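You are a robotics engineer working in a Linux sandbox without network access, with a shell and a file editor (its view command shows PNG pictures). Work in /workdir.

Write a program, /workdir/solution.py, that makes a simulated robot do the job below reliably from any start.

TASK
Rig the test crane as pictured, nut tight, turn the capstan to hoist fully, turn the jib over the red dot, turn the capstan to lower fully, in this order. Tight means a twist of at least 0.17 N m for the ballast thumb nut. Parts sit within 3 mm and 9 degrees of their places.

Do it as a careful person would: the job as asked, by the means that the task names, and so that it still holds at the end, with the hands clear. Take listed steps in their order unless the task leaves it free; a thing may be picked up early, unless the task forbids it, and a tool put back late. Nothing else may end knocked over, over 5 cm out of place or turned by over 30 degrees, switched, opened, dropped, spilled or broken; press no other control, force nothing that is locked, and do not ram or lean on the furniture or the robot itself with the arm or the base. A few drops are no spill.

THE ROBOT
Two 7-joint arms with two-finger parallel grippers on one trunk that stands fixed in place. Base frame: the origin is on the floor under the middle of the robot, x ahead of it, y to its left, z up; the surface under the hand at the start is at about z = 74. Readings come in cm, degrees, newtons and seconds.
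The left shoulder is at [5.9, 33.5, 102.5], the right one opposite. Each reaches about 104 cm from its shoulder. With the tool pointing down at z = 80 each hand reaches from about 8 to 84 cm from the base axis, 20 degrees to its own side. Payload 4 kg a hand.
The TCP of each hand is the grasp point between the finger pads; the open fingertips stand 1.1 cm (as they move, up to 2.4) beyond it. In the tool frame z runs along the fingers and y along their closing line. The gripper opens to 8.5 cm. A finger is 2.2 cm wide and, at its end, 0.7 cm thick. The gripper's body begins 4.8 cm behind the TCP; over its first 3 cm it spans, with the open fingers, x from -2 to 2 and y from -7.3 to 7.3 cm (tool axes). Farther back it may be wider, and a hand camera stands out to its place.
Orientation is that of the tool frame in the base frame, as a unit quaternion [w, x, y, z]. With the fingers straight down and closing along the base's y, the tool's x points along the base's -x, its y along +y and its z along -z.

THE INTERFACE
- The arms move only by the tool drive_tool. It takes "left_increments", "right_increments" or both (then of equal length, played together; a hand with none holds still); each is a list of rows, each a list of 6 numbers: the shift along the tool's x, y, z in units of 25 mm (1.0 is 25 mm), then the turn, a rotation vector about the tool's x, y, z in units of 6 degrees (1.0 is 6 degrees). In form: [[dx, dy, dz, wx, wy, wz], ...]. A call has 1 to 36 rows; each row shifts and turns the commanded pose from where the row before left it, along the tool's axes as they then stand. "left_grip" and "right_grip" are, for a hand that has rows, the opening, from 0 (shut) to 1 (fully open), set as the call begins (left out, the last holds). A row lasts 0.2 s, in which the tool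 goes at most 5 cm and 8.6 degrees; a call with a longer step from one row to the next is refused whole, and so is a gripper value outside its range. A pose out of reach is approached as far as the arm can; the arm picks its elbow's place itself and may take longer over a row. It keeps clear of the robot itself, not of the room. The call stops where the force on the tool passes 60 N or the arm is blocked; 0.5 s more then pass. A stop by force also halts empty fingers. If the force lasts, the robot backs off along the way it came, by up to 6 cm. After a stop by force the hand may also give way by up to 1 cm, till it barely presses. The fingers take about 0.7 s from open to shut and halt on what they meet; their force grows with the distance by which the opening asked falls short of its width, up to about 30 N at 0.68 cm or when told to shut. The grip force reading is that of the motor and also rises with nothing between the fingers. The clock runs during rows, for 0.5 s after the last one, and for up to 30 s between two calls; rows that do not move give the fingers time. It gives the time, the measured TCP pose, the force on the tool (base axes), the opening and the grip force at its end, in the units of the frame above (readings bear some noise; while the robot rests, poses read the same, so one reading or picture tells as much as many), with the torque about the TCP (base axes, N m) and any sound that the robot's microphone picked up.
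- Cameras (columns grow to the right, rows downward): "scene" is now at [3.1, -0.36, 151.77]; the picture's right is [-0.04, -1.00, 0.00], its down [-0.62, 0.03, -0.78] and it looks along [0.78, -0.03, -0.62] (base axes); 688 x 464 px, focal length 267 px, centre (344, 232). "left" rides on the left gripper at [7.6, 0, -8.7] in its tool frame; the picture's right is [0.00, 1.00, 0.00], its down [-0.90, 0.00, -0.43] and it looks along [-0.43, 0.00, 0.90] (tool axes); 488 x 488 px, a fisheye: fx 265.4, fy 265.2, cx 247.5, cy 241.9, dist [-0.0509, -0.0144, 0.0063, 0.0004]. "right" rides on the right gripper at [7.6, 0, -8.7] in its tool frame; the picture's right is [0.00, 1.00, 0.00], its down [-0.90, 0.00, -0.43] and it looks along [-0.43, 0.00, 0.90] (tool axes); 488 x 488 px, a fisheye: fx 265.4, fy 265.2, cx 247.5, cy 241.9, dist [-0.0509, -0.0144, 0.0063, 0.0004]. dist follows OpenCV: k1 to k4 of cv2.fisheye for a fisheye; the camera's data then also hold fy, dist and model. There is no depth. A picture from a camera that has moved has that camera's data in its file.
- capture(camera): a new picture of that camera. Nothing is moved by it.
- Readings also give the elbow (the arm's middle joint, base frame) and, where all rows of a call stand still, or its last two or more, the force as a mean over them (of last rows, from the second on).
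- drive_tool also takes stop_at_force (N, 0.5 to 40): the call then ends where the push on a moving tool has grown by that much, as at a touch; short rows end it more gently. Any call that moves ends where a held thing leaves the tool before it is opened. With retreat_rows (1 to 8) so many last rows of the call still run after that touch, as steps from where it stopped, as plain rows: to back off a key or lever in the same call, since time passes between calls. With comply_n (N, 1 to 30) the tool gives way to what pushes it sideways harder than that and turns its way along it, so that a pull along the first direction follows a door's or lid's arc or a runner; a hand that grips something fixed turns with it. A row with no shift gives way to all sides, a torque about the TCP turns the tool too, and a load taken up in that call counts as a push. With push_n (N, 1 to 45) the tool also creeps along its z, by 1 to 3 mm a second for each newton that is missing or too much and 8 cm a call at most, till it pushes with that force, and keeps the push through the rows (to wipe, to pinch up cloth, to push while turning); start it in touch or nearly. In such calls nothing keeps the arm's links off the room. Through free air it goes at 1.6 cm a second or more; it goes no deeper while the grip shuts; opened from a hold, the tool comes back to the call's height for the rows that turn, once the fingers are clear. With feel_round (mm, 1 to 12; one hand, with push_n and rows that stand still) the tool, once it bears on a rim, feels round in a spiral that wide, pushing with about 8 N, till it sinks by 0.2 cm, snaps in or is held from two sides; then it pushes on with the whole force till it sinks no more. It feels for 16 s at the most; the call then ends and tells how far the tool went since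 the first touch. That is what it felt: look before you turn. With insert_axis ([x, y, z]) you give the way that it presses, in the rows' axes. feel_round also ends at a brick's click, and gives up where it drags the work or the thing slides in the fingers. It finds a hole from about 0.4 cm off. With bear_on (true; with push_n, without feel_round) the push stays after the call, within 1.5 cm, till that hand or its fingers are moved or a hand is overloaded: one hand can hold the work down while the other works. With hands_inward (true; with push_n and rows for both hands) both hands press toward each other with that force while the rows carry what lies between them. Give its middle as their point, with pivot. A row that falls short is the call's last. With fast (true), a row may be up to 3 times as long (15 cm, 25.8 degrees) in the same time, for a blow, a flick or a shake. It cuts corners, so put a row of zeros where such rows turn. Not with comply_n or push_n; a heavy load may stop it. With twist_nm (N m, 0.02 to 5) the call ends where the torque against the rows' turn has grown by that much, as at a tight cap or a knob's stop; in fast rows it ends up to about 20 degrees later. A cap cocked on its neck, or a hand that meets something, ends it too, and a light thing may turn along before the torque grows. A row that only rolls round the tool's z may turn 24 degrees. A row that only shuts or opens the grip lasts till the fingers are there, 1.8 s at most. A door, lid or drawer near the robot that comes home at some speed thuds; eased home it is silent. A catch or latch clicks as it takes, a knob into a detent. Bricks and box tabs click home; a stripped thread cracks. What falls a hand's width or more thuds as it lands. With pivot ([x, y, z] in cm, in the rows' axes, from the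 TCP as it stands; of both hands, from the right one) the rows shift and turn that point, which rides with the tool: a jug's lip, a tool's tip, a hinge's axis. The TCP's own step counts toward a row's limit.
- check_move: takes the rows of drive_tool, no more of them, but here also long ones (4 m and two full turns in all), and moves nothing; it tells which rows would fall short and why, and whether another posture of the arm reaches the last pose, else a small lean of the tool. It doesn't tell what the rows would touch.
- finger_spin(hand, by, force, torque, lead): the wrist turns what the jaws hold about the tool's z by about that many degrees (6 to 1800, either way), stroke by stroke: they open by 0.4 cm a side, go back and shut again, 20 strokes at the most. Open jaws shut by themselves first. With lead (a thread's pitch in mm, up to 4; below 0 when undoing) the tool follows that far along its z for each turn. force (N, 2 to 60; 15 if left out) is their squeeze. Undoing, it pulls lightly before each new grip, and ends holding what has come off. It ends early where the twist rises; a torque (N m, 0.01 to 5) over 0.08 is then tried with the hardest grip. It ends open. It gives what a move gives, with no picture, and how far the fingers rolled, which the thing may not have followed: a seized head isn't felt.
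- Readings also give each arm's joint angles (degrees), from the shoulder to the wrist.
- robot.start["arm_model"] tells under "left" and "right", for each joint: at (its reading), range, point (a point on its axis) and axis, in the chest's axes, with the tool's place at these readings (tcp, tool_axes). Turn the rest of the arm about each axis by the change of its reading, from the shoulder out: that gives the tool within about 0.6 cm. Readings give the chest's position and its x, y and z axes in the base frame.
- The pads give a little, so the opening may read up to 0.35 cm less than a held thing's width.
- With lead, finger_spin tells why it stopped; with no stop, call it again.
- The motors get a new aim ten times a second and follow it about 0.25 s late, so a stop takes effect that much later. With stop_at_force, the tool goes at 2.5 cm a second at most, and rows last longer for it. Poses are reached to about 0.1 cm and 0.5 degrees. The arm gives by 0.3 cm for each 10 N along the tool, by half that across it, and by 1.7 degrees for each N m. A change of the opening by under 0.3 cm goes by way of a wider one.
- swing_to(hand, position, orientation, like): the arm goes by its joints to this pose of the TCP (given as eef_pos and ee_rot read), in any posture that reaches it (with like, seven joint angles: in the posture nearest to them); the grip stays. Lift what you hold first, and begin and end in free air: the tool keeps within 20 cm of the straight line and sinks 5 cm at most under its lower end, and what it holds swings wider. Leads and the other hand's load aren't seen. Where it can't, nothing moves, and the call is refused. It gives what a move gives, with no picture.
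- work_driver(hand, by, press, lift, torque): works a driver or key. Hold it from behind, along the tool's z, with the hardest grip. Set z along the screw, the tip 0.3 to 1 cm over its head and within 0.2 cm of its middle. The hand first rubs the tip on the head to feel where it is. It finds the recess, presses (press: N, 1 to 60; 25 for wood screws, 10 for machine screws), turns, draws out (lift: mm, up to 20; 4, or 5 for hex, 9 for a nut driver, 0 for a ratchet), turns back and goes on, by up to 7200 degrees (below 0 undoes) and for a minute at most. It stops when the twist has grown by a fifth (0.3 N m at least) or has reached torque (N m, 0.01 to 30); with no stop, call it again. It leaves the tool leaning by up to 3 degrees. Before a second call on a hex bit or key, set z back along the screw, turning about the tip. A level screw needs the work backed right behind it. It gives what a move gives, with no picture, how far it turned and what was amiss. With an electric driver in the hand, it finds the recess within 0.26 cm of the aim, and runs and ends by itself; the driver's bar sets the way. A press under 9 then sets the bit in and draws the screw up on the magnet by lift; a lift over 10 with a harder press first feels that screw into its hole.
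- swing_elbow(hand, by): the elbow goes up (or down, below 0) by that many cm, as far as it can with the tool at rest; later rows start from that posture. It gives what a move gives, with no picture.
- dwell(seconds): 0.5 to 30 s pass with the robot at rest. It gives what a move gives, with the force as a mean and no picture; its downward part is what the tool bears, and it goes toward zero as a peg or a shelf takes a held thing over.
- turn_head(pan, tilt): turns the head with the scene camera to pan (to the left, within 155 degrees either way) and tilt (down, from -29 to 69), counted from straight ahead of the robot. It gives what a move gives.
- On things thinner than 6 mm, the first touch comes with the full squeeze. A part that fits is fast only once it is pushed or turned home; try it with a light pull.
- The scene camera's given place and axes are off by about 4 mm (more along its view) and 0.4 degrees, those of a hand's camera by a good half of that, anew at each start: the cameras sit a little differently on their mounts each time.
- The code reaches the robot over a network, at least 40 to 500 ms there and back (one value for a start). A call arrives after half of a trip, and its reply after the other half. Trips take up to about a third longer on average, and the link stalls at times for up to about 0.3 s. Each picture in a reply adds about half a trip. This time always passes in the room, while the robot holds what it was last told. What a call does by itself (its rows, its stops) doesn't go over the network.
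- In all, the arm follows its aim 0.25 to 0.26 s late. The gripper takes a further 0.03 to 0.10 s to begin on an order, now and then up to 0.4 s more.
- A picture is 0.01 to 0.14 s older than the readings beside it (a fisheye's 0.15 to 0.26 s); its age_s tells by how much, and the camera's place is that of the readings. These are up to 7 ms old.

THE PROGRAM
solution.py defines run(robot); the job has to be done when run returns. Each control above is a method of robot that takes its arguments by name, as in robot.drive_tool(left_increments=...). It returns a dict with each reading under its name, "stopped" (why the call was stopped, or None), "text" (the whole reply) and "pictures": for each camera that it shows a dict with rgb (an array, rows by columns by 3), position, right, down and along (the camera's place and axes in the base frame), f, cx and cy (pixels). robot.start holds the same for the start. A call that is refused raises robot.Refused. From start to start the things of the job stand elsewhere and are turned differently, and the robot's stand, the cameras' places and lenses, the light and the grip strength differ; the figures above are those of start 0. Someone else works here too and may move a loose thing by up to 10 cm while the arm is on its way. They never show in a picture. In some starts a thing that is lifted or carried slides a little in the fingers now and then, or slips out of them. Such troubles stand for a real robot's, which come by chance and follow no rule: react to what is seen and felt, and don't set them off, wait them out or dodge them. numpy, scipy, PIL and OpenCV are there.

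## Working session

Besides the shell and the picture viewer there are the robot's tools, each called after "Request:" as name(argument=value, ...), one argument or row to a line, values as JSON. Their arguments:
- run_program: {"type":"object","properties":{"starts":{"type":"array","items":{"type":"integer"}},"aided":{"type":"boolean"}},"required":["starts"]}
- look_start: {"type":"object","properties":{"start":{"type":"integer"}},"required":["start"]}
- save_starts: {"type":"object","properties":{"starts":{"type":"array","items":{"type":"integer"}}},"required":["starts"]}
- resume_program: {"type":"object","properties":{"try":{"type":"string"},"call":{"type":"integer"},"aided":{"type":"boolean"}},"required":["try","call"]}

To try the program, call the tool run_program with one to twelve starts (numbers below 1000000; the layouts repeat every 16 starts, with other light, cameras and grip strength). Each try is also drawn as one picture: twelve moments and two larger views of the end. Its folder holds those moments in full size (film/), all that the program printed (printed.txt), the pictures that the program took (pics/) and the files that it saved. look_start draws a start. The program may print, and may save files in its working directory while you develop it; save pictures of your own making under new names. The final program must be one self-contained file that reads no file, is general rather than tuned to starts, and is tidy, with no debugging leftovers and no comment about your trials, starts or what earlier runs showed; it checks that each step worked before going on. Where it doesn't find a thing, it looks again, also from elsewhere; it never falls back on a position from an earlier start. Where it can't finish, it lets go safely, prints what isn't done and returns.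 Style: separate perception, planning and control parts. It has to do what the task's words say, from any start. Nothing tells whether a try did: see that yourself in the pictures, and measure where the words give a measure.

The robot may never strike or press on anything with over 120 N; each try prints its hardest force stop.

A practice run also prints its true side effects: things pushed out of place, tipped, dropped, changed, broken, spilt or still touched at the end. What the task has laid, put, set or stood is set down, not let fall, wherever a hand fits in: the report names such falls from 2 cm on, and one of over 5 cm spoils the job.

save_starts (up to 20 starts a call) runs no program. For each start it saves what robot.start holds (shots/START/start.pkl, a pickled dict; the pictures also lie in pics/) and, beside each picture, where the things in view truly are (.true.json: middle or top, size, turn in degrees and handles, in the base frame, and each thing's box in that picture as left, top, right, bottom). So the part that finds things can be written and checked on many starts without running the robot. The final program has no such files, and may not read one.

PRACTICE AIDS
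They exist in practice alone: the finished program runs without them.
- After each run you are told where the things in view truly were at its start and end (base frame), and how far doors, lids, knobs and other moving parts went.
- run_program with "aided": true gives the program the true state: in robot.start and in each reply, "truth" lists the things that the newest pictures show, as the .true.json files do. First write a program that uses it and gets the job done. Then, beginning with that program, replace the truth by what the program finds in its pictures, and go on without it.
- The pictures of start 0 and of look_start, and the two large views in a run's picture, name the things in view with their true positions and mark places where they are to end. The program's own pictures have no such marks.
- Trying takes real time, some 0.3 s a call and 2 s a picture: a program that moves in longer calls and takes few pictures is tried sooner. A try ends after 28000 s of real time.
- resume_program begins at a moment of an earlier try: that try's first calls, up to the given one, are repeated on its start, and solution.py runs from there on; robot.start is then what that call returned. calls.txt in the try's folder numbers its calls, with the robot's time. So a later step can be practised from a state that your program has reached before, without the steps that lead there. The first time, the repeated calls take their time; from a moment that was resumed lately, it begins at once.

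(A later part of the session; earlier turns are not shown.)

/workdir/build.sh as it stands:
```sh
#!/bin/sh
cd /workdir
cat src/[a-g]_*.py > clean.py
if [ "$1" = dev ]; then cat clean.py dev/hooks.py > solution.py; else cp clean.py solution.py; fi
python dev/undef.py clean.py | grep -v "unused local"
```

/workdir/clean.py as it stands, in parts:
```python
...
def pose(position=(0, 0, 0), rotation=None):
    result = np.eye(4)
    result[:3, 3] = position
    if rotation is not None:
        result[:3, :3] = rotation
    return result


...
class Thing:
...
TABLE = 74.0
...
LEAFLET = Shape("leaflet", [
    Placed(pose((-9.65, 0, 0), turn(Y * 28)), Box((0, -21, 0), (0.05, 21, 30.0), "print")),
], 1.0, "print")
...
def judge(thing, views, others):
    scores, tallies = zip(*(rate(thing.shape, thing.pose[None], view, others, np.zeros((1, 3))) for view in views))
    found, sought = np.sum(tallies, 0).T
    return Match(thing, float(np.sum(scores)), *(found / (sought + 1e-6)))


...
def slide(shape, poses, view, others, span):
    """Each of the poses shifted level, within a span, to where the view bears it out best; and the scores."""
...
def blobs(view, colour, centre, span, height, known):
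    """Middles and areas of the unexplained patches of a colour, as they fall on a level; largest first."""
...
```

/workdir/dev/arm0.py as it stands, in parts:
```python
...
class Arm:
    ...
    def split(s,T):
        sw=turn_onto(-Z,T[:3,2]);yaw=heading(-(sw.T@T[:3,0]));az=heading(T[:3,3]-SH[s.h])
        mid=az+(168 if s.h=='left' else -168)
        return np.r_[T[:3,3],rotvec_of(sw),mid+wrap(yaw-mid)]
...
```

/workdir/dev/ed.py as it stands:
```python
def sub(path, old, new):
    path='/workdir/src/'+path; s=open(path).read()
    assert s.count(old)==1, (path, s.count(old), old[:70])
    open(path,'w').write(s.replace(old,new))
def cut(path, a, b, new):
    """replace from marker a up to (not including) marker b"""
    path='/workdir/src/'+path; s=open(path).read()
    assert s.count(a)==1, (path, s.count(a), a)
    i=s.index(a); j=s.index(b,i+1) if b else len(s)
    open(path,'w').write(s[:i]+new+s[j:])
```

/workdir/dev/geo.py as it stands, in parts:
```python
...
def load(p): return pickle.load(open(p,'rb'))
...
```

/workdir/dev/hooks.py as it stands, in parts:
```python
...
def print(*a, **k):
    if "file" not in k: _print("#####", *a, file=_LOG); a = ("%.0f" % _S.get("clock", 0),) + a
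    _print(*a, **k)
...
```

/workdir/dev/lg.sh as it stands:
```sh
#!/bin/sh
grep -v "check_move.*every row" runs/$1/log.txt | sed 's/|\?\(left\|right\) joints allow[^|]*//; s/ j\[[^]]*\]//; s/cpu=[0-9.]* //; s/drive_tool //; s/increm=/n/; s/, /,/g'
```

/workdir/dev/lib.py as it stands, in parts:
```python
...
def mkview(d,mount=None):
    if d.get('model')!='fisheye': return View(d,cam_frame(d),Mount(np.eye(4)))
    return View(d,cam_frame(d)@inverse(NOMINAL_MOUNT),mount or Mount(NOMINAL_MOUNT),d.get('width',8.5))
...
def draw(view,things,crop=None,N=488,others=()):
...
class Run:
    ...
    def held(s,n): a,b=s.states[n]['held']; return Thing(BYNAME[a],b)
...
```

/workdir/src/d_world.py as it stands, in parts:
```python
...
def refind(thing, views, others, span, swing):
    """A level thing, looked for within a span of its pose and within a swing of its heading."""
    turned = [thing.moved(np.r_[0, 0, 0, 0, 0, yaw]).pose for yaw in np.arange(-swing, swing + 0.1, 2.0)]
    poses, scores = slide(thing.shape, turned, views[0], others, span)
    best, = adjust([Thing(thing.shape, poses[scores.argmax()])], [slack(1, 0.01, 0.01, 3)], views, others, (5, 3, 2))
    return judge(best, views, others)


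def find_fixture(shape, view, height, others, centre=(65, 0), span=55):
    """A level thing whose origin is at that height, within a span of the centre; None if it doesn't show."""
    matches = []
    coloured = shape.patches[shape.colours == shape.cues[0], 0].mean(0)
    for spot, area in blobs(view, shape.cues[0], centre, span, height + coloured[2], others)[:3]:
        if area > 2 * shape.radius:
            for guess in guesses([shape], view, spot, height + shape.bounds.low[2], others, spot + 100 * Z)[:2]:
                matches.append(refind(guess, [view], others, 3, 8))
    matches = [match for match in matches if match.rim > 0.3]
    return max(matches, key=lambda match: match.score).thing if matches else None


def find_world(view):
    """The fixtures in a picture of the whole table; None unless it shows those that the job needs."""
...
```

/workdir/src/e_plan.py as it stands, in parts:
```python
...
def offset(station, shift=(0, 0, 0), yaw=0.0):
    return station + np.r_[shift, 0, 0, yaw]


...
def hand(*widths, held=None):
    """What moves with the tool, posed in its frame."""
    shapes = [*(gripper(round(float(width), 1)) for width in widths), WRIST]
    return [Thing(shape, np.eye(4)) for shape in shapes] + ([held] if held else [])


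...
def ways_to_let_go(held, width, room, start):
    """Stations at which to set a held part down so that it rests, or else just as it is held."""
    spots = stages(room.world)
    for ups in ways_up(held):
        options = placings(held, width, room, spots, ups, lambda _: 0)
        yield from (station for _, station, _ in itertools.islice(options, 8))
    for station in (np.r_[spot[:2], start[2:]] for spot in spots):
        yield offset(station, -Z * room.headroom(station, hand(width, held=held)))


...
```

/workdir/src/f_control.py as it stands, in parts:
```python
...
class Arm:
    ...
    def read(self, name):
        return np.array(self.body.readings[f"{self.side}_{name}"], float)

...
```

```bash
cd /workdir && export OMP_NUM_THREADS=1 OPENBLAS_NUM_THREADS=1 && grep -n "play" src/*.py | cut -c1-170; sed -n '/^class Shape/,/^class Thing/p' src/b_shapes.py | head -60; ls runs/021_start200/pics | head -8; ls runs | cut -c1-3 | uniq -c | tr '\n' ' '
```

```text
src/b_shapes.py:149:        self.mark, self.play = (self.middle, min(8, 0.85 * self.radius)) if mark is None else (np.array(mark), 0.5)
src/d_world.py:105:            poses, scores = slide(shape, poses, view, others, shape.play)
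class Shape:
    """Solids that belong together. cues are the colours by which it is known; rests are the directions
    that can point up when it lies still; period is the turn about its z after which it is the same again
    (0 if it is round); mark is the point by which it catches the eye, if that isn't its middle."""

    def __init__(self, name, solids, spacing, *cues, rests=(Z,), period=360, mark=None):
        self.name, self.solids, self.spacing = name, solids, spacing
        self.cues, self.rests, self.period = cues, unit(rests), period
        self.corners = np.concatenate([solid.corners() for solid in solids])
        self.bounds = Box(self.corners.min(0), self.corners.max(0))
        self.middle = (self.bounds.low + self.bounds.high) / 2
        self.radius = np.linalg.norm(self.corners - self.middle, axis=1).max()
        self.mark, self.play = (self.middle, min(8, 0.85 * self.radius)) if mark is None else (np.array(mark), 0.5)
        self.patches, self.patch_owners = self.bare([solid.surface(1.5 * spacing) for solid in solids])
        self.colours = np.array([solid.colour for solid in solids])[self.patch_owners]
        self.edges, self.edge_owners = self.bare([solid.edges(spacing)[:None if solid.outlined else 0]
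                                                  for solid in solids])
        self.sharp = (self.edges[:, 2] * self.edges[:, 3]).sum(1) < 0.5
        self.cloud = np.concatenate([self.patches[:, 0], self.edges[self.sharp, 0], self.corners])

    def bare(self, groups):
        """The rows of all the solids that no other solid covers, and whose they are."""
        rows, owners = np.concatenate(groups), np.repeat(range(len(groups)), [len(group) for group in groups])
        outside = rows[:, 0] + 0.005 * unit(rows[:, 1] if rows.shape[1] == 2 else rows[:, 2] + rows[:, 3])
        covered = np.any([solid.contains(outside) for solid in self.solids], 0)
        return rows[~covered], owners[~covered]

    def blocks(self, origin, offsets):
        entry = self.bounds.blocks(origin, offsets)
        near = np.isfinite(entry)
        if near.any():
            entry[near] = np.min([solid.blocks(origin, offsets[near]) for solid in self.solids], 0)
        return entry

    def unhidden(self, eyes, points, owners):
        offsets = points - eyes
        offsets -= 0.06 * unit(offsets)
        return np.all([(solid.blocks(eyes, offsets) > 1) | (owners == index)
                       for index, solid in enumerate(self.solids)], 0)

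    def outline(self, eyes):
        """The edge points that show, as indices of eye and of edge, and which of them are rims."""
        points, normals = self.edges[:, 0], self.edges[:, 2:]
        facing = [eyes @ normals[:, side].T - (points * normals[:, side]).sum(1) for side in (0, 1)]
        least = np.minimum(*facing)
        rim = (np.maximum(*facing) > 0) & (least < 0)
        crease = self.sharp & (least > 0.25 * np.linalg.norm(eyes - self.middle, axis=1, keepdims=True))
        eye, edge = np.nonzero(rim | crease)
        shown = self.unhidden(eyes[eye], points[edge], self.edge_owners[edge])
        return eye[shown], edge[shown], rim[eye, edge][shown]

    def faces(self, eyes):
        """The patches that show, as indices of eye and of patch, and how large they look."""
        points, normals = self.patches[:, 0], self.patches[:, 1]
        eye, patch = np.nonzero(eyes @ normals.T > (points * normals).sum(1))
        shown = self.unhidden(eyes[eye], points[patch], self.patch_owners[patch])
        eye, patch = eye[shown], patch[shown]
        return eye, patch, (normals[patch] * unit(eyes[eye] - points[patch])).sum(1)


000_left.json
000_left.png
000_right.json
000_right.png
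000_scene.json
000_scene.png
009_scene.json
009_scene.png
      1 002       1 003       1 004       1 005       1 006       8 007       1 008       2 009       1 010       4 011       4 013      12 014       1 015       4 016       3 017       1 018      12 019       2 020      12 021       5 022      12 023      12 024      12 025 
```

```bash
cd /workdir && export OMP_NUM_THREADS=1 OPENBLAS_NUM_THREADS=1 && cat > dev/scenes.py <<'E'
exec(open('/workdir/dev/lib.py').read())
def scenes():
    for f in sorted(glob.glob('/workdir/runs/0[1-9]*/pics/*_scene.png')):
        if '/000_' in f or int(f.split('/')[3][:3])<13: continue
        d=json.load(open(f[:-4]+'.json')); d['rgb']=np.array(Image.open(f).convert('RGB'))
        yield f.split('/')[3]+'/'+f.split('/')[-1][:3],d
E
cat > dev/tmp.py <<'E'
exec(open('/workdir/dev/scenes.py').read())
ims=[]
for n,d in scenes():
    if n[:-4] in ('025_start415','023_start296'):
        v=mkview(d); w=find_world(v); others=[w.crane,w.board,w.site]
        col=LEAFLET.patches[LEAFLET.colours=='print',0].mean(0)
        print(n,[(np.round(s,1),round(a)) for s,a in blobs(v,'print',(65,0),55,TABLE+col[2],others)[:3]])
        e=((v.colours['print']+.5)/1.5*255).astype(np.uint8)
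        ims.append(np.hstack([draw(v,[w.leaflet]),np.dstack([e]*3)]))
Image.fromarray(np.vstack(ims)).save('/workdir/pics/a.png')
E
python3 dev/tmp.py
```

```text
023_start296/009 [(array([97.4,  7.9, 87.2]), 2894), (array([ 10.8, -45.3,  87.2]), 40), (array([20.1, 10.9, 87.2]), 15)]
025_start415/009 [(array([97.9,  5.1, 87.2]), 3077), (array([28.2,  6.9, 87.2]), 155), (array([84.4, 46. , 87.2]), 60)]
```

View /workdir/pics/a.png

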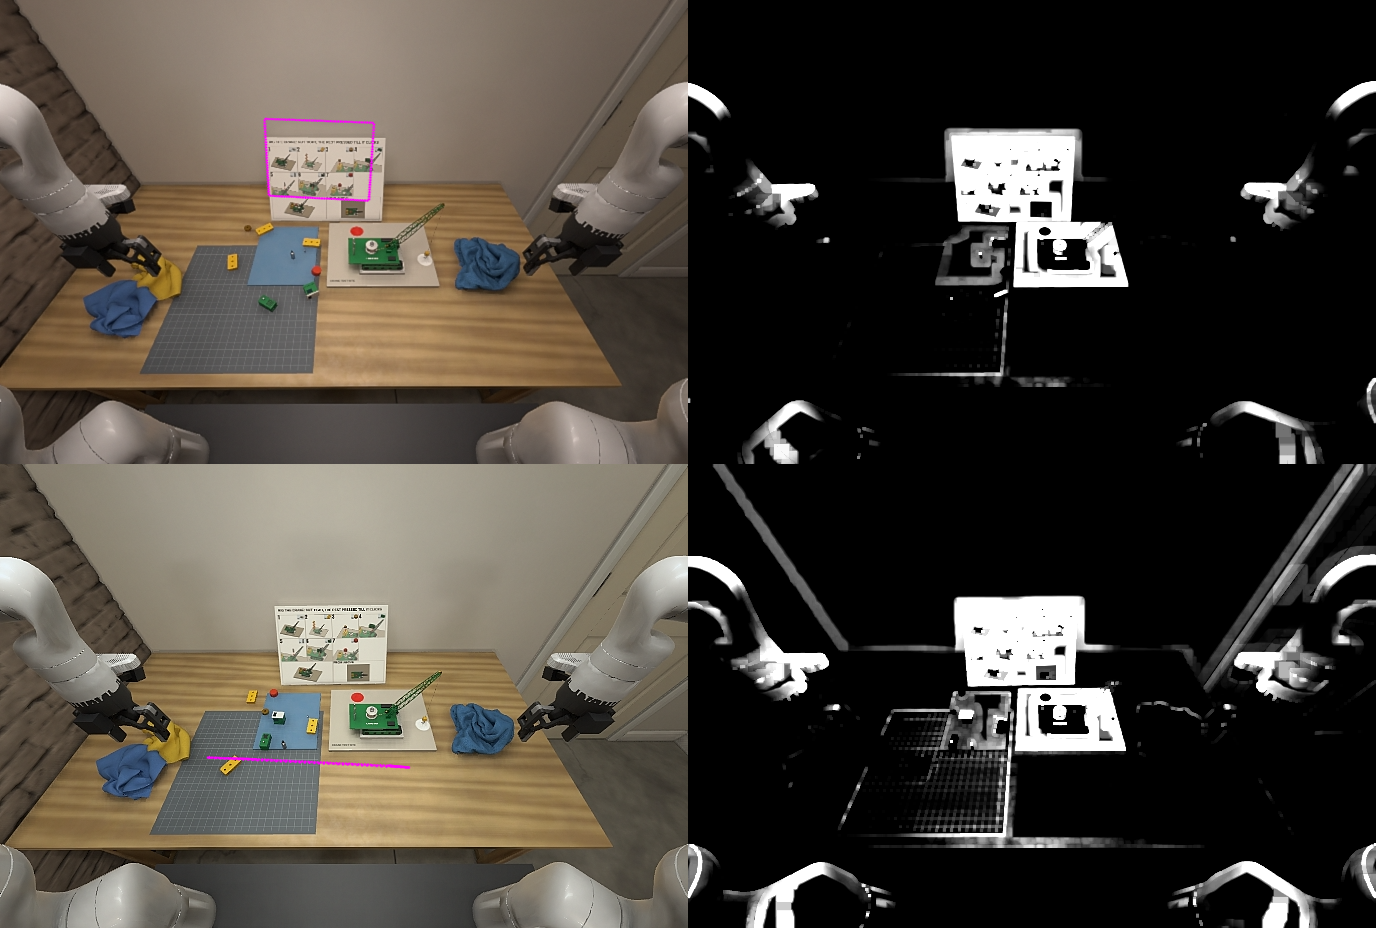

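```bash
cd /workdir && export OMP_NUM_THREADS=1 OPENBLAS_NUM_THREADS=1 && cat > /tmp/x.py <<'E'
from ed import *
sub('d_world.py','''                matches.append(refind(guess, [view], others, 3, 8))
    matches = [match for match in matches if match.rim > 0.3]
''','''                nearer = Thing(shape, slide(shape, [guess.pose], view, others, shape.play)[0][0])
                matches += [refind(start, [view], others, 3, 8) for start in (guess, nearer)]
    matches = [match for match in matches if match.rim > 0.4 and match.colour > 0.65]
''')
E
PYTHONPATH=dev python3 /tmp/x.py; cat > dev/t_scenes.py <<'E'
exec(open('/workdir/dev/scenes.py').read())
for n,d in scenes():
    t=time.time(); v=mkview(d); w=find_world(v)
    if not w: print(n,'NONE'); continue
    s=n
    for th,o in ((w.crane,[]),(w.dot,[w.crane]),(w.board,[w.crane]),(w.leaflet,[w.crane,w.board,w.site])):
        if not th: s+=' NO LEAFLET'; continue
        m=judge(th,[v],o); p=th.middle-w.crane.pose[:3,3] if th is not w.crane else th.pose[:3,3]
        s+=' | %.0f,%.0f c%.2f r%.2f'%(p[0],p[1],m.colour,m.rim)
    print(s,'%.1fs'%(time.time()-t),flush=True)
E
timeout 570 python3 dev/t_scenes.py > /tmp/sc.txt; wc -l /tmp/sc.txt; grep NO /tmp/sc.txt; python3 - <<'E'
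import re,numpy as np
R=[];N=[]
for l in open('/tmp/sc.txt'):
    m=re.findall(r'\| (\S+),(\S+) c(\S+) r(\S+)',l)
    if len(m)==4: R.append(np.array(m,float)); N.append(l)
R=np.array(R); print(R.min(0)); print(R.max(0))
for k in range(4):
    for j in (2,3): print(N[R[:,k,j].argmin()],end='')
E
```

```text
59 /tmp/sc.txt
[[ 56.   -28.     0.97   0.59]
 [ 13.     7.     0.94   0.94]
 [  3.    32.     0.83   0.5 ]
 [ 26.    14.     0.86   0.65]]
[[ 64.   -12.     1.     0.75]
 [ 13.     8.     1.     0.98]
 [  4.    32.     0.95   0.86]
 [ 31.    26.     0.97   0.97]]
025_start401/009 | 63,-13 c0.97 r0.62 | 13,7 c0.96 r0.94 | 4,32 c0.86 r0.67 | 28,23 c0.95 r0.88 1.4s
025_start402/009 | 62,-12 c0.99 r0.59 | 13,7 c0.96 r0.96 | 4,32 c0.91 r0.60 | 30,19 c0.96 r0.96 1.2s
023_start306/010 | 62,-12 c0.98 r0.63 | 13,7 c0.94 r0.97 | 4,32 c0.93 r0.65 | 30,19 c0.97 r0.97 1.4s
025_start401/009 | 63,-13 c0.97 r0.62 | 13,7 c0.96 r0.94 | 4,32 c0.86 r0.67 | 28,23 c0.95 r0.88 1.4s
021_start211/009 | 62,-17 c0.98 r0.69 | 13,7 c0.98 r0.96 | 4,32 c0.83 r0.80 | 28,20 c0.96 r0.96 1.3s
023_start300/009 | 57,-12 c0.99 r0.68 | 13,7 c0.99 r0.97 | 4,32 c0.88 r0.50 | 28,18 c0.94 r0.94 1.3s
021_start204/009 | 59,-12 c1.00 r0.70 | 13,7 c1.00 r0.97 | 3,32 c0.91 r0.59 | 27,18 c0.86 r0.74 1.0s
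021_start204/012 | 59,-12 c1.00 r0.71 | 13,7 c1.00 r0.97 | 3,32 c0.91 r0.62 | 28,19 c0.87 r0.65 1.0s
```

```bash
cd /workdir && export OMP_NUM_THREADS=1 OPENBLAS_NUM_THREADS=1 && cat > dev/tmp.py <<'E'
exec(open('/workdir/dev/lib.py').read())
def scenes():
    for f in sorted(glob.glob('/workdir/runs/01[3-9]*/replies.pkl')):
        if glob.glob(f[:-11]+'pics/00[1-9]_scene.png')+glob.glob(f[:-11]+'pics/01*_scene.png'): continue
        with open(f,'rb') as h:
            try:
                pickle.load(h)
                for i in range(30):
                    c,a,r=pickle.load(h)
                    if c=='capture' and a['camera']=='scene': yield f.split('/')[3],r['pictures']['scene']; break
            except Exception as e: pass
src=open('/workdir/dev/t_scenes.py').read().split('\n',1)[1]
exec(src)
E
timeout 570 python3 dev/tmp.py; df -h /workdir | tail -1
```

```text
/dev/vda        252G  8.1G   74G  10% /
```

```bash
cd /workdir && export OMP_NUM_THREADS=1 OPENBLAS_NUM_THREADS=1 && cat > dev/tmp.py <<'E'
exec(open('/workdir/dev/lib.py').read())
def scenes():
    for f in sorted(glob.glob('/workdir/shots/*/start.pkl')):
        yield f.split('/')[3],pickle.load(open(f,'rb'))['pictures']['scene']
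src=open('/workdir/dev/t_scenes.py').read().split('\n',1)[1]
exec(src)
E
timeout 570 python3 dev/tmp.py
```

```text
0 | 63,-18 c0.99 r0.66 | 13,7 c0.98 r0.96 | 4,32 c0.83 r0.58 | 30,27 c0.96 r0.93 1.5s
1 | 62,-13 c0.99 r0.63 | 13,7 c0.99 r0.95 | 4,32 c0.85 r0.65 | 28,23 c0.93 r0.90 1.2s
10 | 62,-18 c0.98 r0.64 | 13,7 c0.99 r0.95 | 4,32 c0.86 r0.59 | 29,14 c0.91 r0.76 1.2s
11 | 63,-28 c0.98 r0.70 | 13,7 c0.99 r0.97 | 4,32 c0.88 r0.79 | 30,17 c0.96 r0.73 1.5s
12 | 57,-12 c0.99 r0.67 | 13,7 c0.98 r0.97 | 4,32 c0.86 r0.42 | 28,18 c0.94 r0.72 1.6s
13 | 63,-12 c0.97 r0.50 | 13,7 c0.96 r0.96 | 4,32 c0.94 r0.66 | 29,16 c0.94 r0.81 1.4s
14 | 63,-11 c0.99 r0.60 | 13,7 c0.97 r0.96 | 4,32 c0.91 r0.75 | 30,22 c0.93 r0.70 1.3s
15 | 57,-12 c0.99 r0.71 | 13,7 c0.99 r0.98 | 4,32 c0.87 r0.71 | 28,17 c0.92 r0.77 1.5s
16 | 63,-17 c0.98 r0.58 | 13,7 c0.96 r0.95 | 4,32 c0.80 r0.47 | 29,27 c0.92 r0.63 1.3s
17 | 62,-13 c0.95 r0.63 | 13,7 c0.99 r0.97 | 4,32 c0.85 r0.61 | 28,23 c0.93 r0.81 1.5s
18 | 63,-13 c1.00 r0.71 | 13,7 c1.00 r0.97 | 4,32 c0.95 r0.69 | 30,19 c0.93 r0.69 1.4s
19 | 63,-17 c0.99 r0.68 | 13,7 c0.96 r0.96 | 4,32 c0.82 r0.75 | 28,20 c0.96 r0.96 2.4s
2 | 61,-13 c0.99 r0.67 | 13,7 c0.98 r0.97 | 4,32 c0.92 r0.66 | 30,19 c0.95 r0.95 1.9s
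20 | 58,-22 c0.99 r0.69 | 13,8 c0.99 r0.97 | 4,32 c0.85 r0.61 NO LEAFLET 1.9s
21 | 63,-23 c0.98 r0.65 | 13,7 c0.98 r0.96 | 4,32 c0.84 r0.55 | 29,17 c0.93 r0.57 1.5s
22 | 58,-22 c0.99 r0.74 | 13,7 c0.99 r0.98 | 4,32 c0.89 r0.89 | 29,19 c0.91 r0.61 1.6s
23 | 62,-11 c0.98 r0.53 | 13,7 c0.98 r0.95 | 4,32 c0.90 r0.78 | 31,18 c0.93 r0.87 1.4s
24 | 57,-12 c0.98 r0.74 | 13,7 c0.98 r0.98 | 4,32 c0.88 r0.58 | 27,19 c0.95 r0.82 1.5s
25 | 58,-17 c0.99 r0.67 | 13,7 c0.98 r0.97 | 4,32 c0.87 r0.59 | 27,14 c0.95 r0.94 1.5s
26 | 63,-17 c0.99 r0.64 | 13,7 c0.98 r0.96 | 4,32 c0.86 r0.67 | 29,14 c0.95 r0.85 1.4s
27 | 63,-28 c0.99 r0.68 | 13,7 c0.99 r0.96 | 4,32 c0.91 r0.79 | 30,17 c0.92 r0.85 1.4s
28 | 58,-13 c0.99 r0.71 | 13,7 c0.99 r0.97 | 4,32 c0.90 r0.55 NO LEAFLET 1.5s
29 | 62,-11 c0.99 r0.62 | 13,7 c0.98 r0.96 | 4,32 c0.94 r0.67 | 29,16 c0.95 r0.83 1.5s
3 | 64,-18 c0.99 r0.69 | 13,7 c0.99 r0.97 | 4,32 c0.83 r0.77 | 27,20 c0.92 r0.59 1.6s
30 | 62,-12 c1.00 r0.70 | 13,7 c0.99 r0.97 | 3,32 c0.94 r0.80 | 30,22 c0.92 r0.87 1.2s
31 | 57,-13 c0.99 r0.67 | 13,7 c0.99 r0.97 | 3,32 c0.87 r0.63 | 29,17 c0.88 r0.82 1.6s
36 | 58,-23 c0.99 r0.68 | 13,7 c0.99 r0.97 | 2,30 c0.67 r0.54 | 30,22 c0.84 r0.70 1.5s
37 | 62,-23 c0.99 r0.66 | 13,7 c0.99 r0.96 | 4,32 c0.86 r0.73 | 29,17 c0.84 r0.61 1.7s
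38 | 58,-23 c0.99 r0.67 | 13,7 c0.97 r0.97 | 4,32 c0.86 r0.79 | 29,19 c0.92 r0.78 1.8s
4 | 58,-23 c1.00 r0.72 | 13,7 c0.99 r0.97 | 4,32 c0.85 r0.63 | 29,22 c0.84 r0.62 1.3s
5 | 63,-22 c1.00 r0.69 | 13,7 c0.98 r0.97 | 4,32 c0.87 r0.73 | 28,18 c0.91 r0.72 2.1s
52 | 57,-22 c0.99 r0.70 | 13,7 c0.99 r0.98 | 4,32 c0.84 r0.59 | 29,22 c0.91 r0.84 1.4s
6 | 58,-23 c0.99 r0.70 | 13,7 c0.99 r0.98 | 4,32 c0.87 r0.84 | 29,19 c0.95 r0.72 2.1s
7 | 62,-11 c0.99 r0.65 | 13,7 c0.98 r0.96 | 4,32 c0.91 r0.78 | 31,18 c0.94 r0.89 1.6s
8 | 58,-12 c0.99 r0.67 | 13,7 c0.99 r0.97 | 3,32 c0.88 r0.57 | 27,19 c0.94 r0.79 1.2s
9 | 58,-18 c1.00 r0.75 | 13,7 c1.00 r0.98 | 3,32 c0.89 r0.66 | 27,14 c0.92 r0.76 1.6s
```

```bash
cd /workdir && cat > /tmp/x.py <<'E'
from ed import *
sub('d_world.py','if match.rim > 0.4 and match.colour > 0.65]','if match.rim > 0.3 and match.colour > 0.62]')
sub('e_plan.py','''so that it rests, or else just as it is held."""''','''so that it rests, or else just as it is held, at last
    right under the hand."""''')
sub('e_plan.py','for spot in spots):\n        yield offset(station, -Z','for spot in [*spots, start]):\n        yield offset(station, -Z')
E
PYTHONPATH=dev python3 /tmp/x.py; sh dev/lg.sh 025_start414 | grep -B9 -A14 "proper hold" | grep -v capture | cut -c1-210; for s in 404 407; do echo $s; sh dev/lg.sh 025_start$s | grep -B1 "slipped out" | cut -c1-250; done
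```

```text
   * recognise ballast slab [43.43,-0.5,74.61] yaw 120.1 tilt 0.1 ERR [0.03,0.0,0.01] tyaw -60.0 ttilt 0 score 60.4 col 0.98 rim 0.84 shown 1.00
162 t=238.2 advance>take>pick>travel r n4 grip=0.61 -> [43.38,-0.63,82.14,-0.03,0.11,30.27] F[-0.3,-0.6,0.5] M[0.02,0.01,-0.03] w5.26 
163 t=239.6 advance>take>pick>travel r n2 -> [43.47,-0.43,80.66,-0.03,0.11,30.27] F[0.3,0.1,0.0] M[-0.02,0.01,0.0] w5.26 
   * judge ballast slab [43.43,-0.49,74.61] yaw 120.0 tilt 0.1 ERR [0.03,0.01,0.01] tyaw -60.0 ttilt 0 score 31.2 col 1.00 rim 0.90 shown 1.00
165 t=241.4 advance>take>pick>settle r n2 -> [43.46,-0.54,79.68,-0.03,0.11,29.8] F[0.7,-0.3,0.0] M[0.0,-0.03,0.01] w5.26 
166 t=243.9 advance>take>pick>feel r n8 stop_a=4.0 -> [43.43,-0.44,76.45,-0.06,0.22,29.8] F[-1.1,0.5,0.1] M[0.01,-0.02,-0.01] w5.26 
167 t=245.6 take>pick>grip>set_fingers r n1 grip=0.0 -> [43.47,-0.44,76.51,-0.03,0.11,29.8] F[0.2,1.4,0.1] M[0.01,0.0,-0.01] w0.00 
168 t=247.0 take>pick>grip>set_fingers r n1 grip=0.53 -> [43.47,-0.44,76.51,-0.03,0.11,29.8] F[-0.4,-0.1,0.5] M[-0.03,-0.01,0.02] w4.54 
##### Setback: the right hand didn't get a proper hold of the ballast slab.
169 t=248.4 fit>fetch>empty_hand>withdraw r n3 -> [43.46,-0.46,79.54,-0.03,0.11,29.8] F[0.0,0.5,0.1] M[-0.01,0.0,-0.02] w4.54 
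171 t=250.8 find>search>views>travel r n6 grip=0.12 -> [49.8,-7.34,91.61,-0.07,-0.15,41.58] F[0.2,0.5,-0.4] M[-0.03,0.03,0.0] w1.00 
   * recognise ballast slab [40.9,-9.02,74.61] yaw 120.1 tilt 0.0 ERR [-0.1,-0.02,0.01] tyaw -60.0 ttilt 0 score 26.0 col 0.99 rim 0.84 shown 0.87
   * scan_colours ballast slab [40.9,-9.02,74.61] yaw 120.1 tilt 0.0 ERR [-0.1,-0.02,0.01] tyaw -60.0 ttilt 0
174 t=253.5 advance>inspect>views>travel r n4 grip=0.12 -> [43.16,-15.61,83.69,-0.11,-0.03,35.02] F[0.1,-0.6,0.3] M[0.02,0.01,-0.01] w1.00 
175 t=254.7 advance>inspect>views>travel r n2 -> [43.2,-15.71,83.88,-0.11,-0.03,35.02] F[-0.1,-0.4,-0.4] M[-0.01,-0.01,-0.02] w1.00 
178 t=257.5 advance>inspect>views>travel r n5 grip=0.12 -> [35.46,-4.65,83.97,0.4,-0.11,35.17] F[0.6,0.6,0.0] M[-0.03,0.0,0.01] w1.00 
   * recognise ballast slab [40.97,-8.99,74.61] yaw 120.4 tilt 0.1 ERR [-0.03,0.01,0.01] tyaw -60.0 ttilt 0 score 60.5 col 0.98 rim 0.84 shown 1.00
181 t=260.3 advance>take>pick>travel r n3 grip=0.61 -> [40.94,-9.11,82.23,-0.14,0.08,30.27] F[-0.2,-0.6,0.2] M[0.0,0.02,0.0] w5.24 
182 t=261.6 advance>take>pick>travel r n2 -> [40.91,-8.97,80.53,-0.14,0.08,30.27] F[0.4,-0.1,-1.1] M[-0.02,0.0,0.03] w5.24 
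404
240 t=319.0 fit>line_up>views>travel r n21 -> [43.83,-7.45,87.1,-0.02,-0.16,79.29] F[0.1,-1.6,-0.3] M[0.07,0.04,0.0] w0.02 |stopped in row 10 (right hand): the held thing left the tool; the commanded pose is now the measured one
##### Setback: the ballast slab slipped out of the right hand.
--
262 t=342.1 fit>line_up>views>travel r n20 -> [44.97,-8.51,87.45,0.32,-0.06,69.64] F[0.6,0.1,-0.4] M[-0.01,0.04,0.04] w0.00 |stopped in row 10 (right hand): the held thing left the tool; the commanded pose is now the measured one
##### Setback: the ballast slab slipped out of the right hand.
--
348 t=449.8 fit>line_up>views>travel r n22 -> [41.91,-11.52,84.83,-0.04,-0.11,-41.33] F[0.0,-0.6,-0.1] M[0.06,0.02,0.01] w0.00 |stopped in row 7 (right hand): the held thing left the tool; the commanded pose is now the measured one
##### Setback: the thumb nut slipped out of the right hand.
--
464 t=736.9 relay>set_down>go>travel l n10 -> [38.62,-10.03,82.49,0.26,-0.02,-59.9] F[0.3,0.2,1.1] M[0.02,0.02,-0.01] w0.01 
##### Setback: the exhaust stack slipped out of the left hand.
407
134 t=146.1 fit>line_up>views>travel r n20 -> [46.8,-2.33,85.21,-0.22,-0.26,98.44] F[-0.6,-0.4,0.6] M[0.1,0.04,-0.03] w0.00 |stopped in row 8 (right hand): the held thing left the tool; the commanded pose is now the measured one
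##### Setback: the ballast slab slipped out of the right hand.
--
197 t=211.0 relay>set_down>go>travel l n11 -> [59.89,8.45,81.21,-0.44,0.11,-28.71] F[-1.1,-3.5,-0.3] M[0.36,-0.07,-0.02] w0.03 |stopped in row 7 (left hand): the held thing left the tool; the commanded pose is now the measured one
##### Setback: the ballast slab slipped out of the left hand.
--
218 t=232.4 relay>set_down>go>travel l n11 -> [43.47,-0.55,81.4,-0.04,0.16,-60.0] F[0.1,0.0,0.5] M[-0.02,0.05,-0.04] w0.00 |stopped in row 11 (left hand): the held thing left the tool; the commanded pose is now the measured one
##### Setback: the ballast slab slipped out of the left hand.
--
242 t=256.7 fit>line_up>views>travel r n10 -> [57.42,-7.57,92.86,0.28,-0.67,9.18] F[2.2,-4.0,3.0] M[0.4,0.12,-0.05] w0.01 |stopped in row 9 (right hand): the held thing left the tool; the commanded pose is now the measured one
##### Setback: the ballast slab slipped out of the right hand.
--
262 t=274.1 fit>line_up>views>travel r n10 -> [52.96,-2.73,87.8,0.03,-0.11,27.07] F[2.1,-3.2,3.1] M[0.27,0.19,-0.02] w0.03 |stopped in row 7 (right hand): the held thing left the tool; the commanded pose is now the measured one
##### Setback: the ballast slab slipped out of the right hand.
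--
404 t=426.8 advance>relay>go>travel l n15 -> [42.94,-9.3,90.32,-0.01,-0.11,-8.26] F[0.0,0.1,-0.1] M[-0.02,0.01,-0.03] w0.00 |heard: thud
##### Setback: the thumb nut slipped out of the left hand.
```

```bash
cd /workdir && ./build.sh dev && export OMP_NUM_THREADS=1 OPENBLAS_NUM_THREADS=1 && python3 dev/mock.py 15 | tail -3
```

```text
unused globals ['run']
long lines []
676 The crane is rigged and tested.
679 calls 646 pics 120 cpu 18
over 0
```

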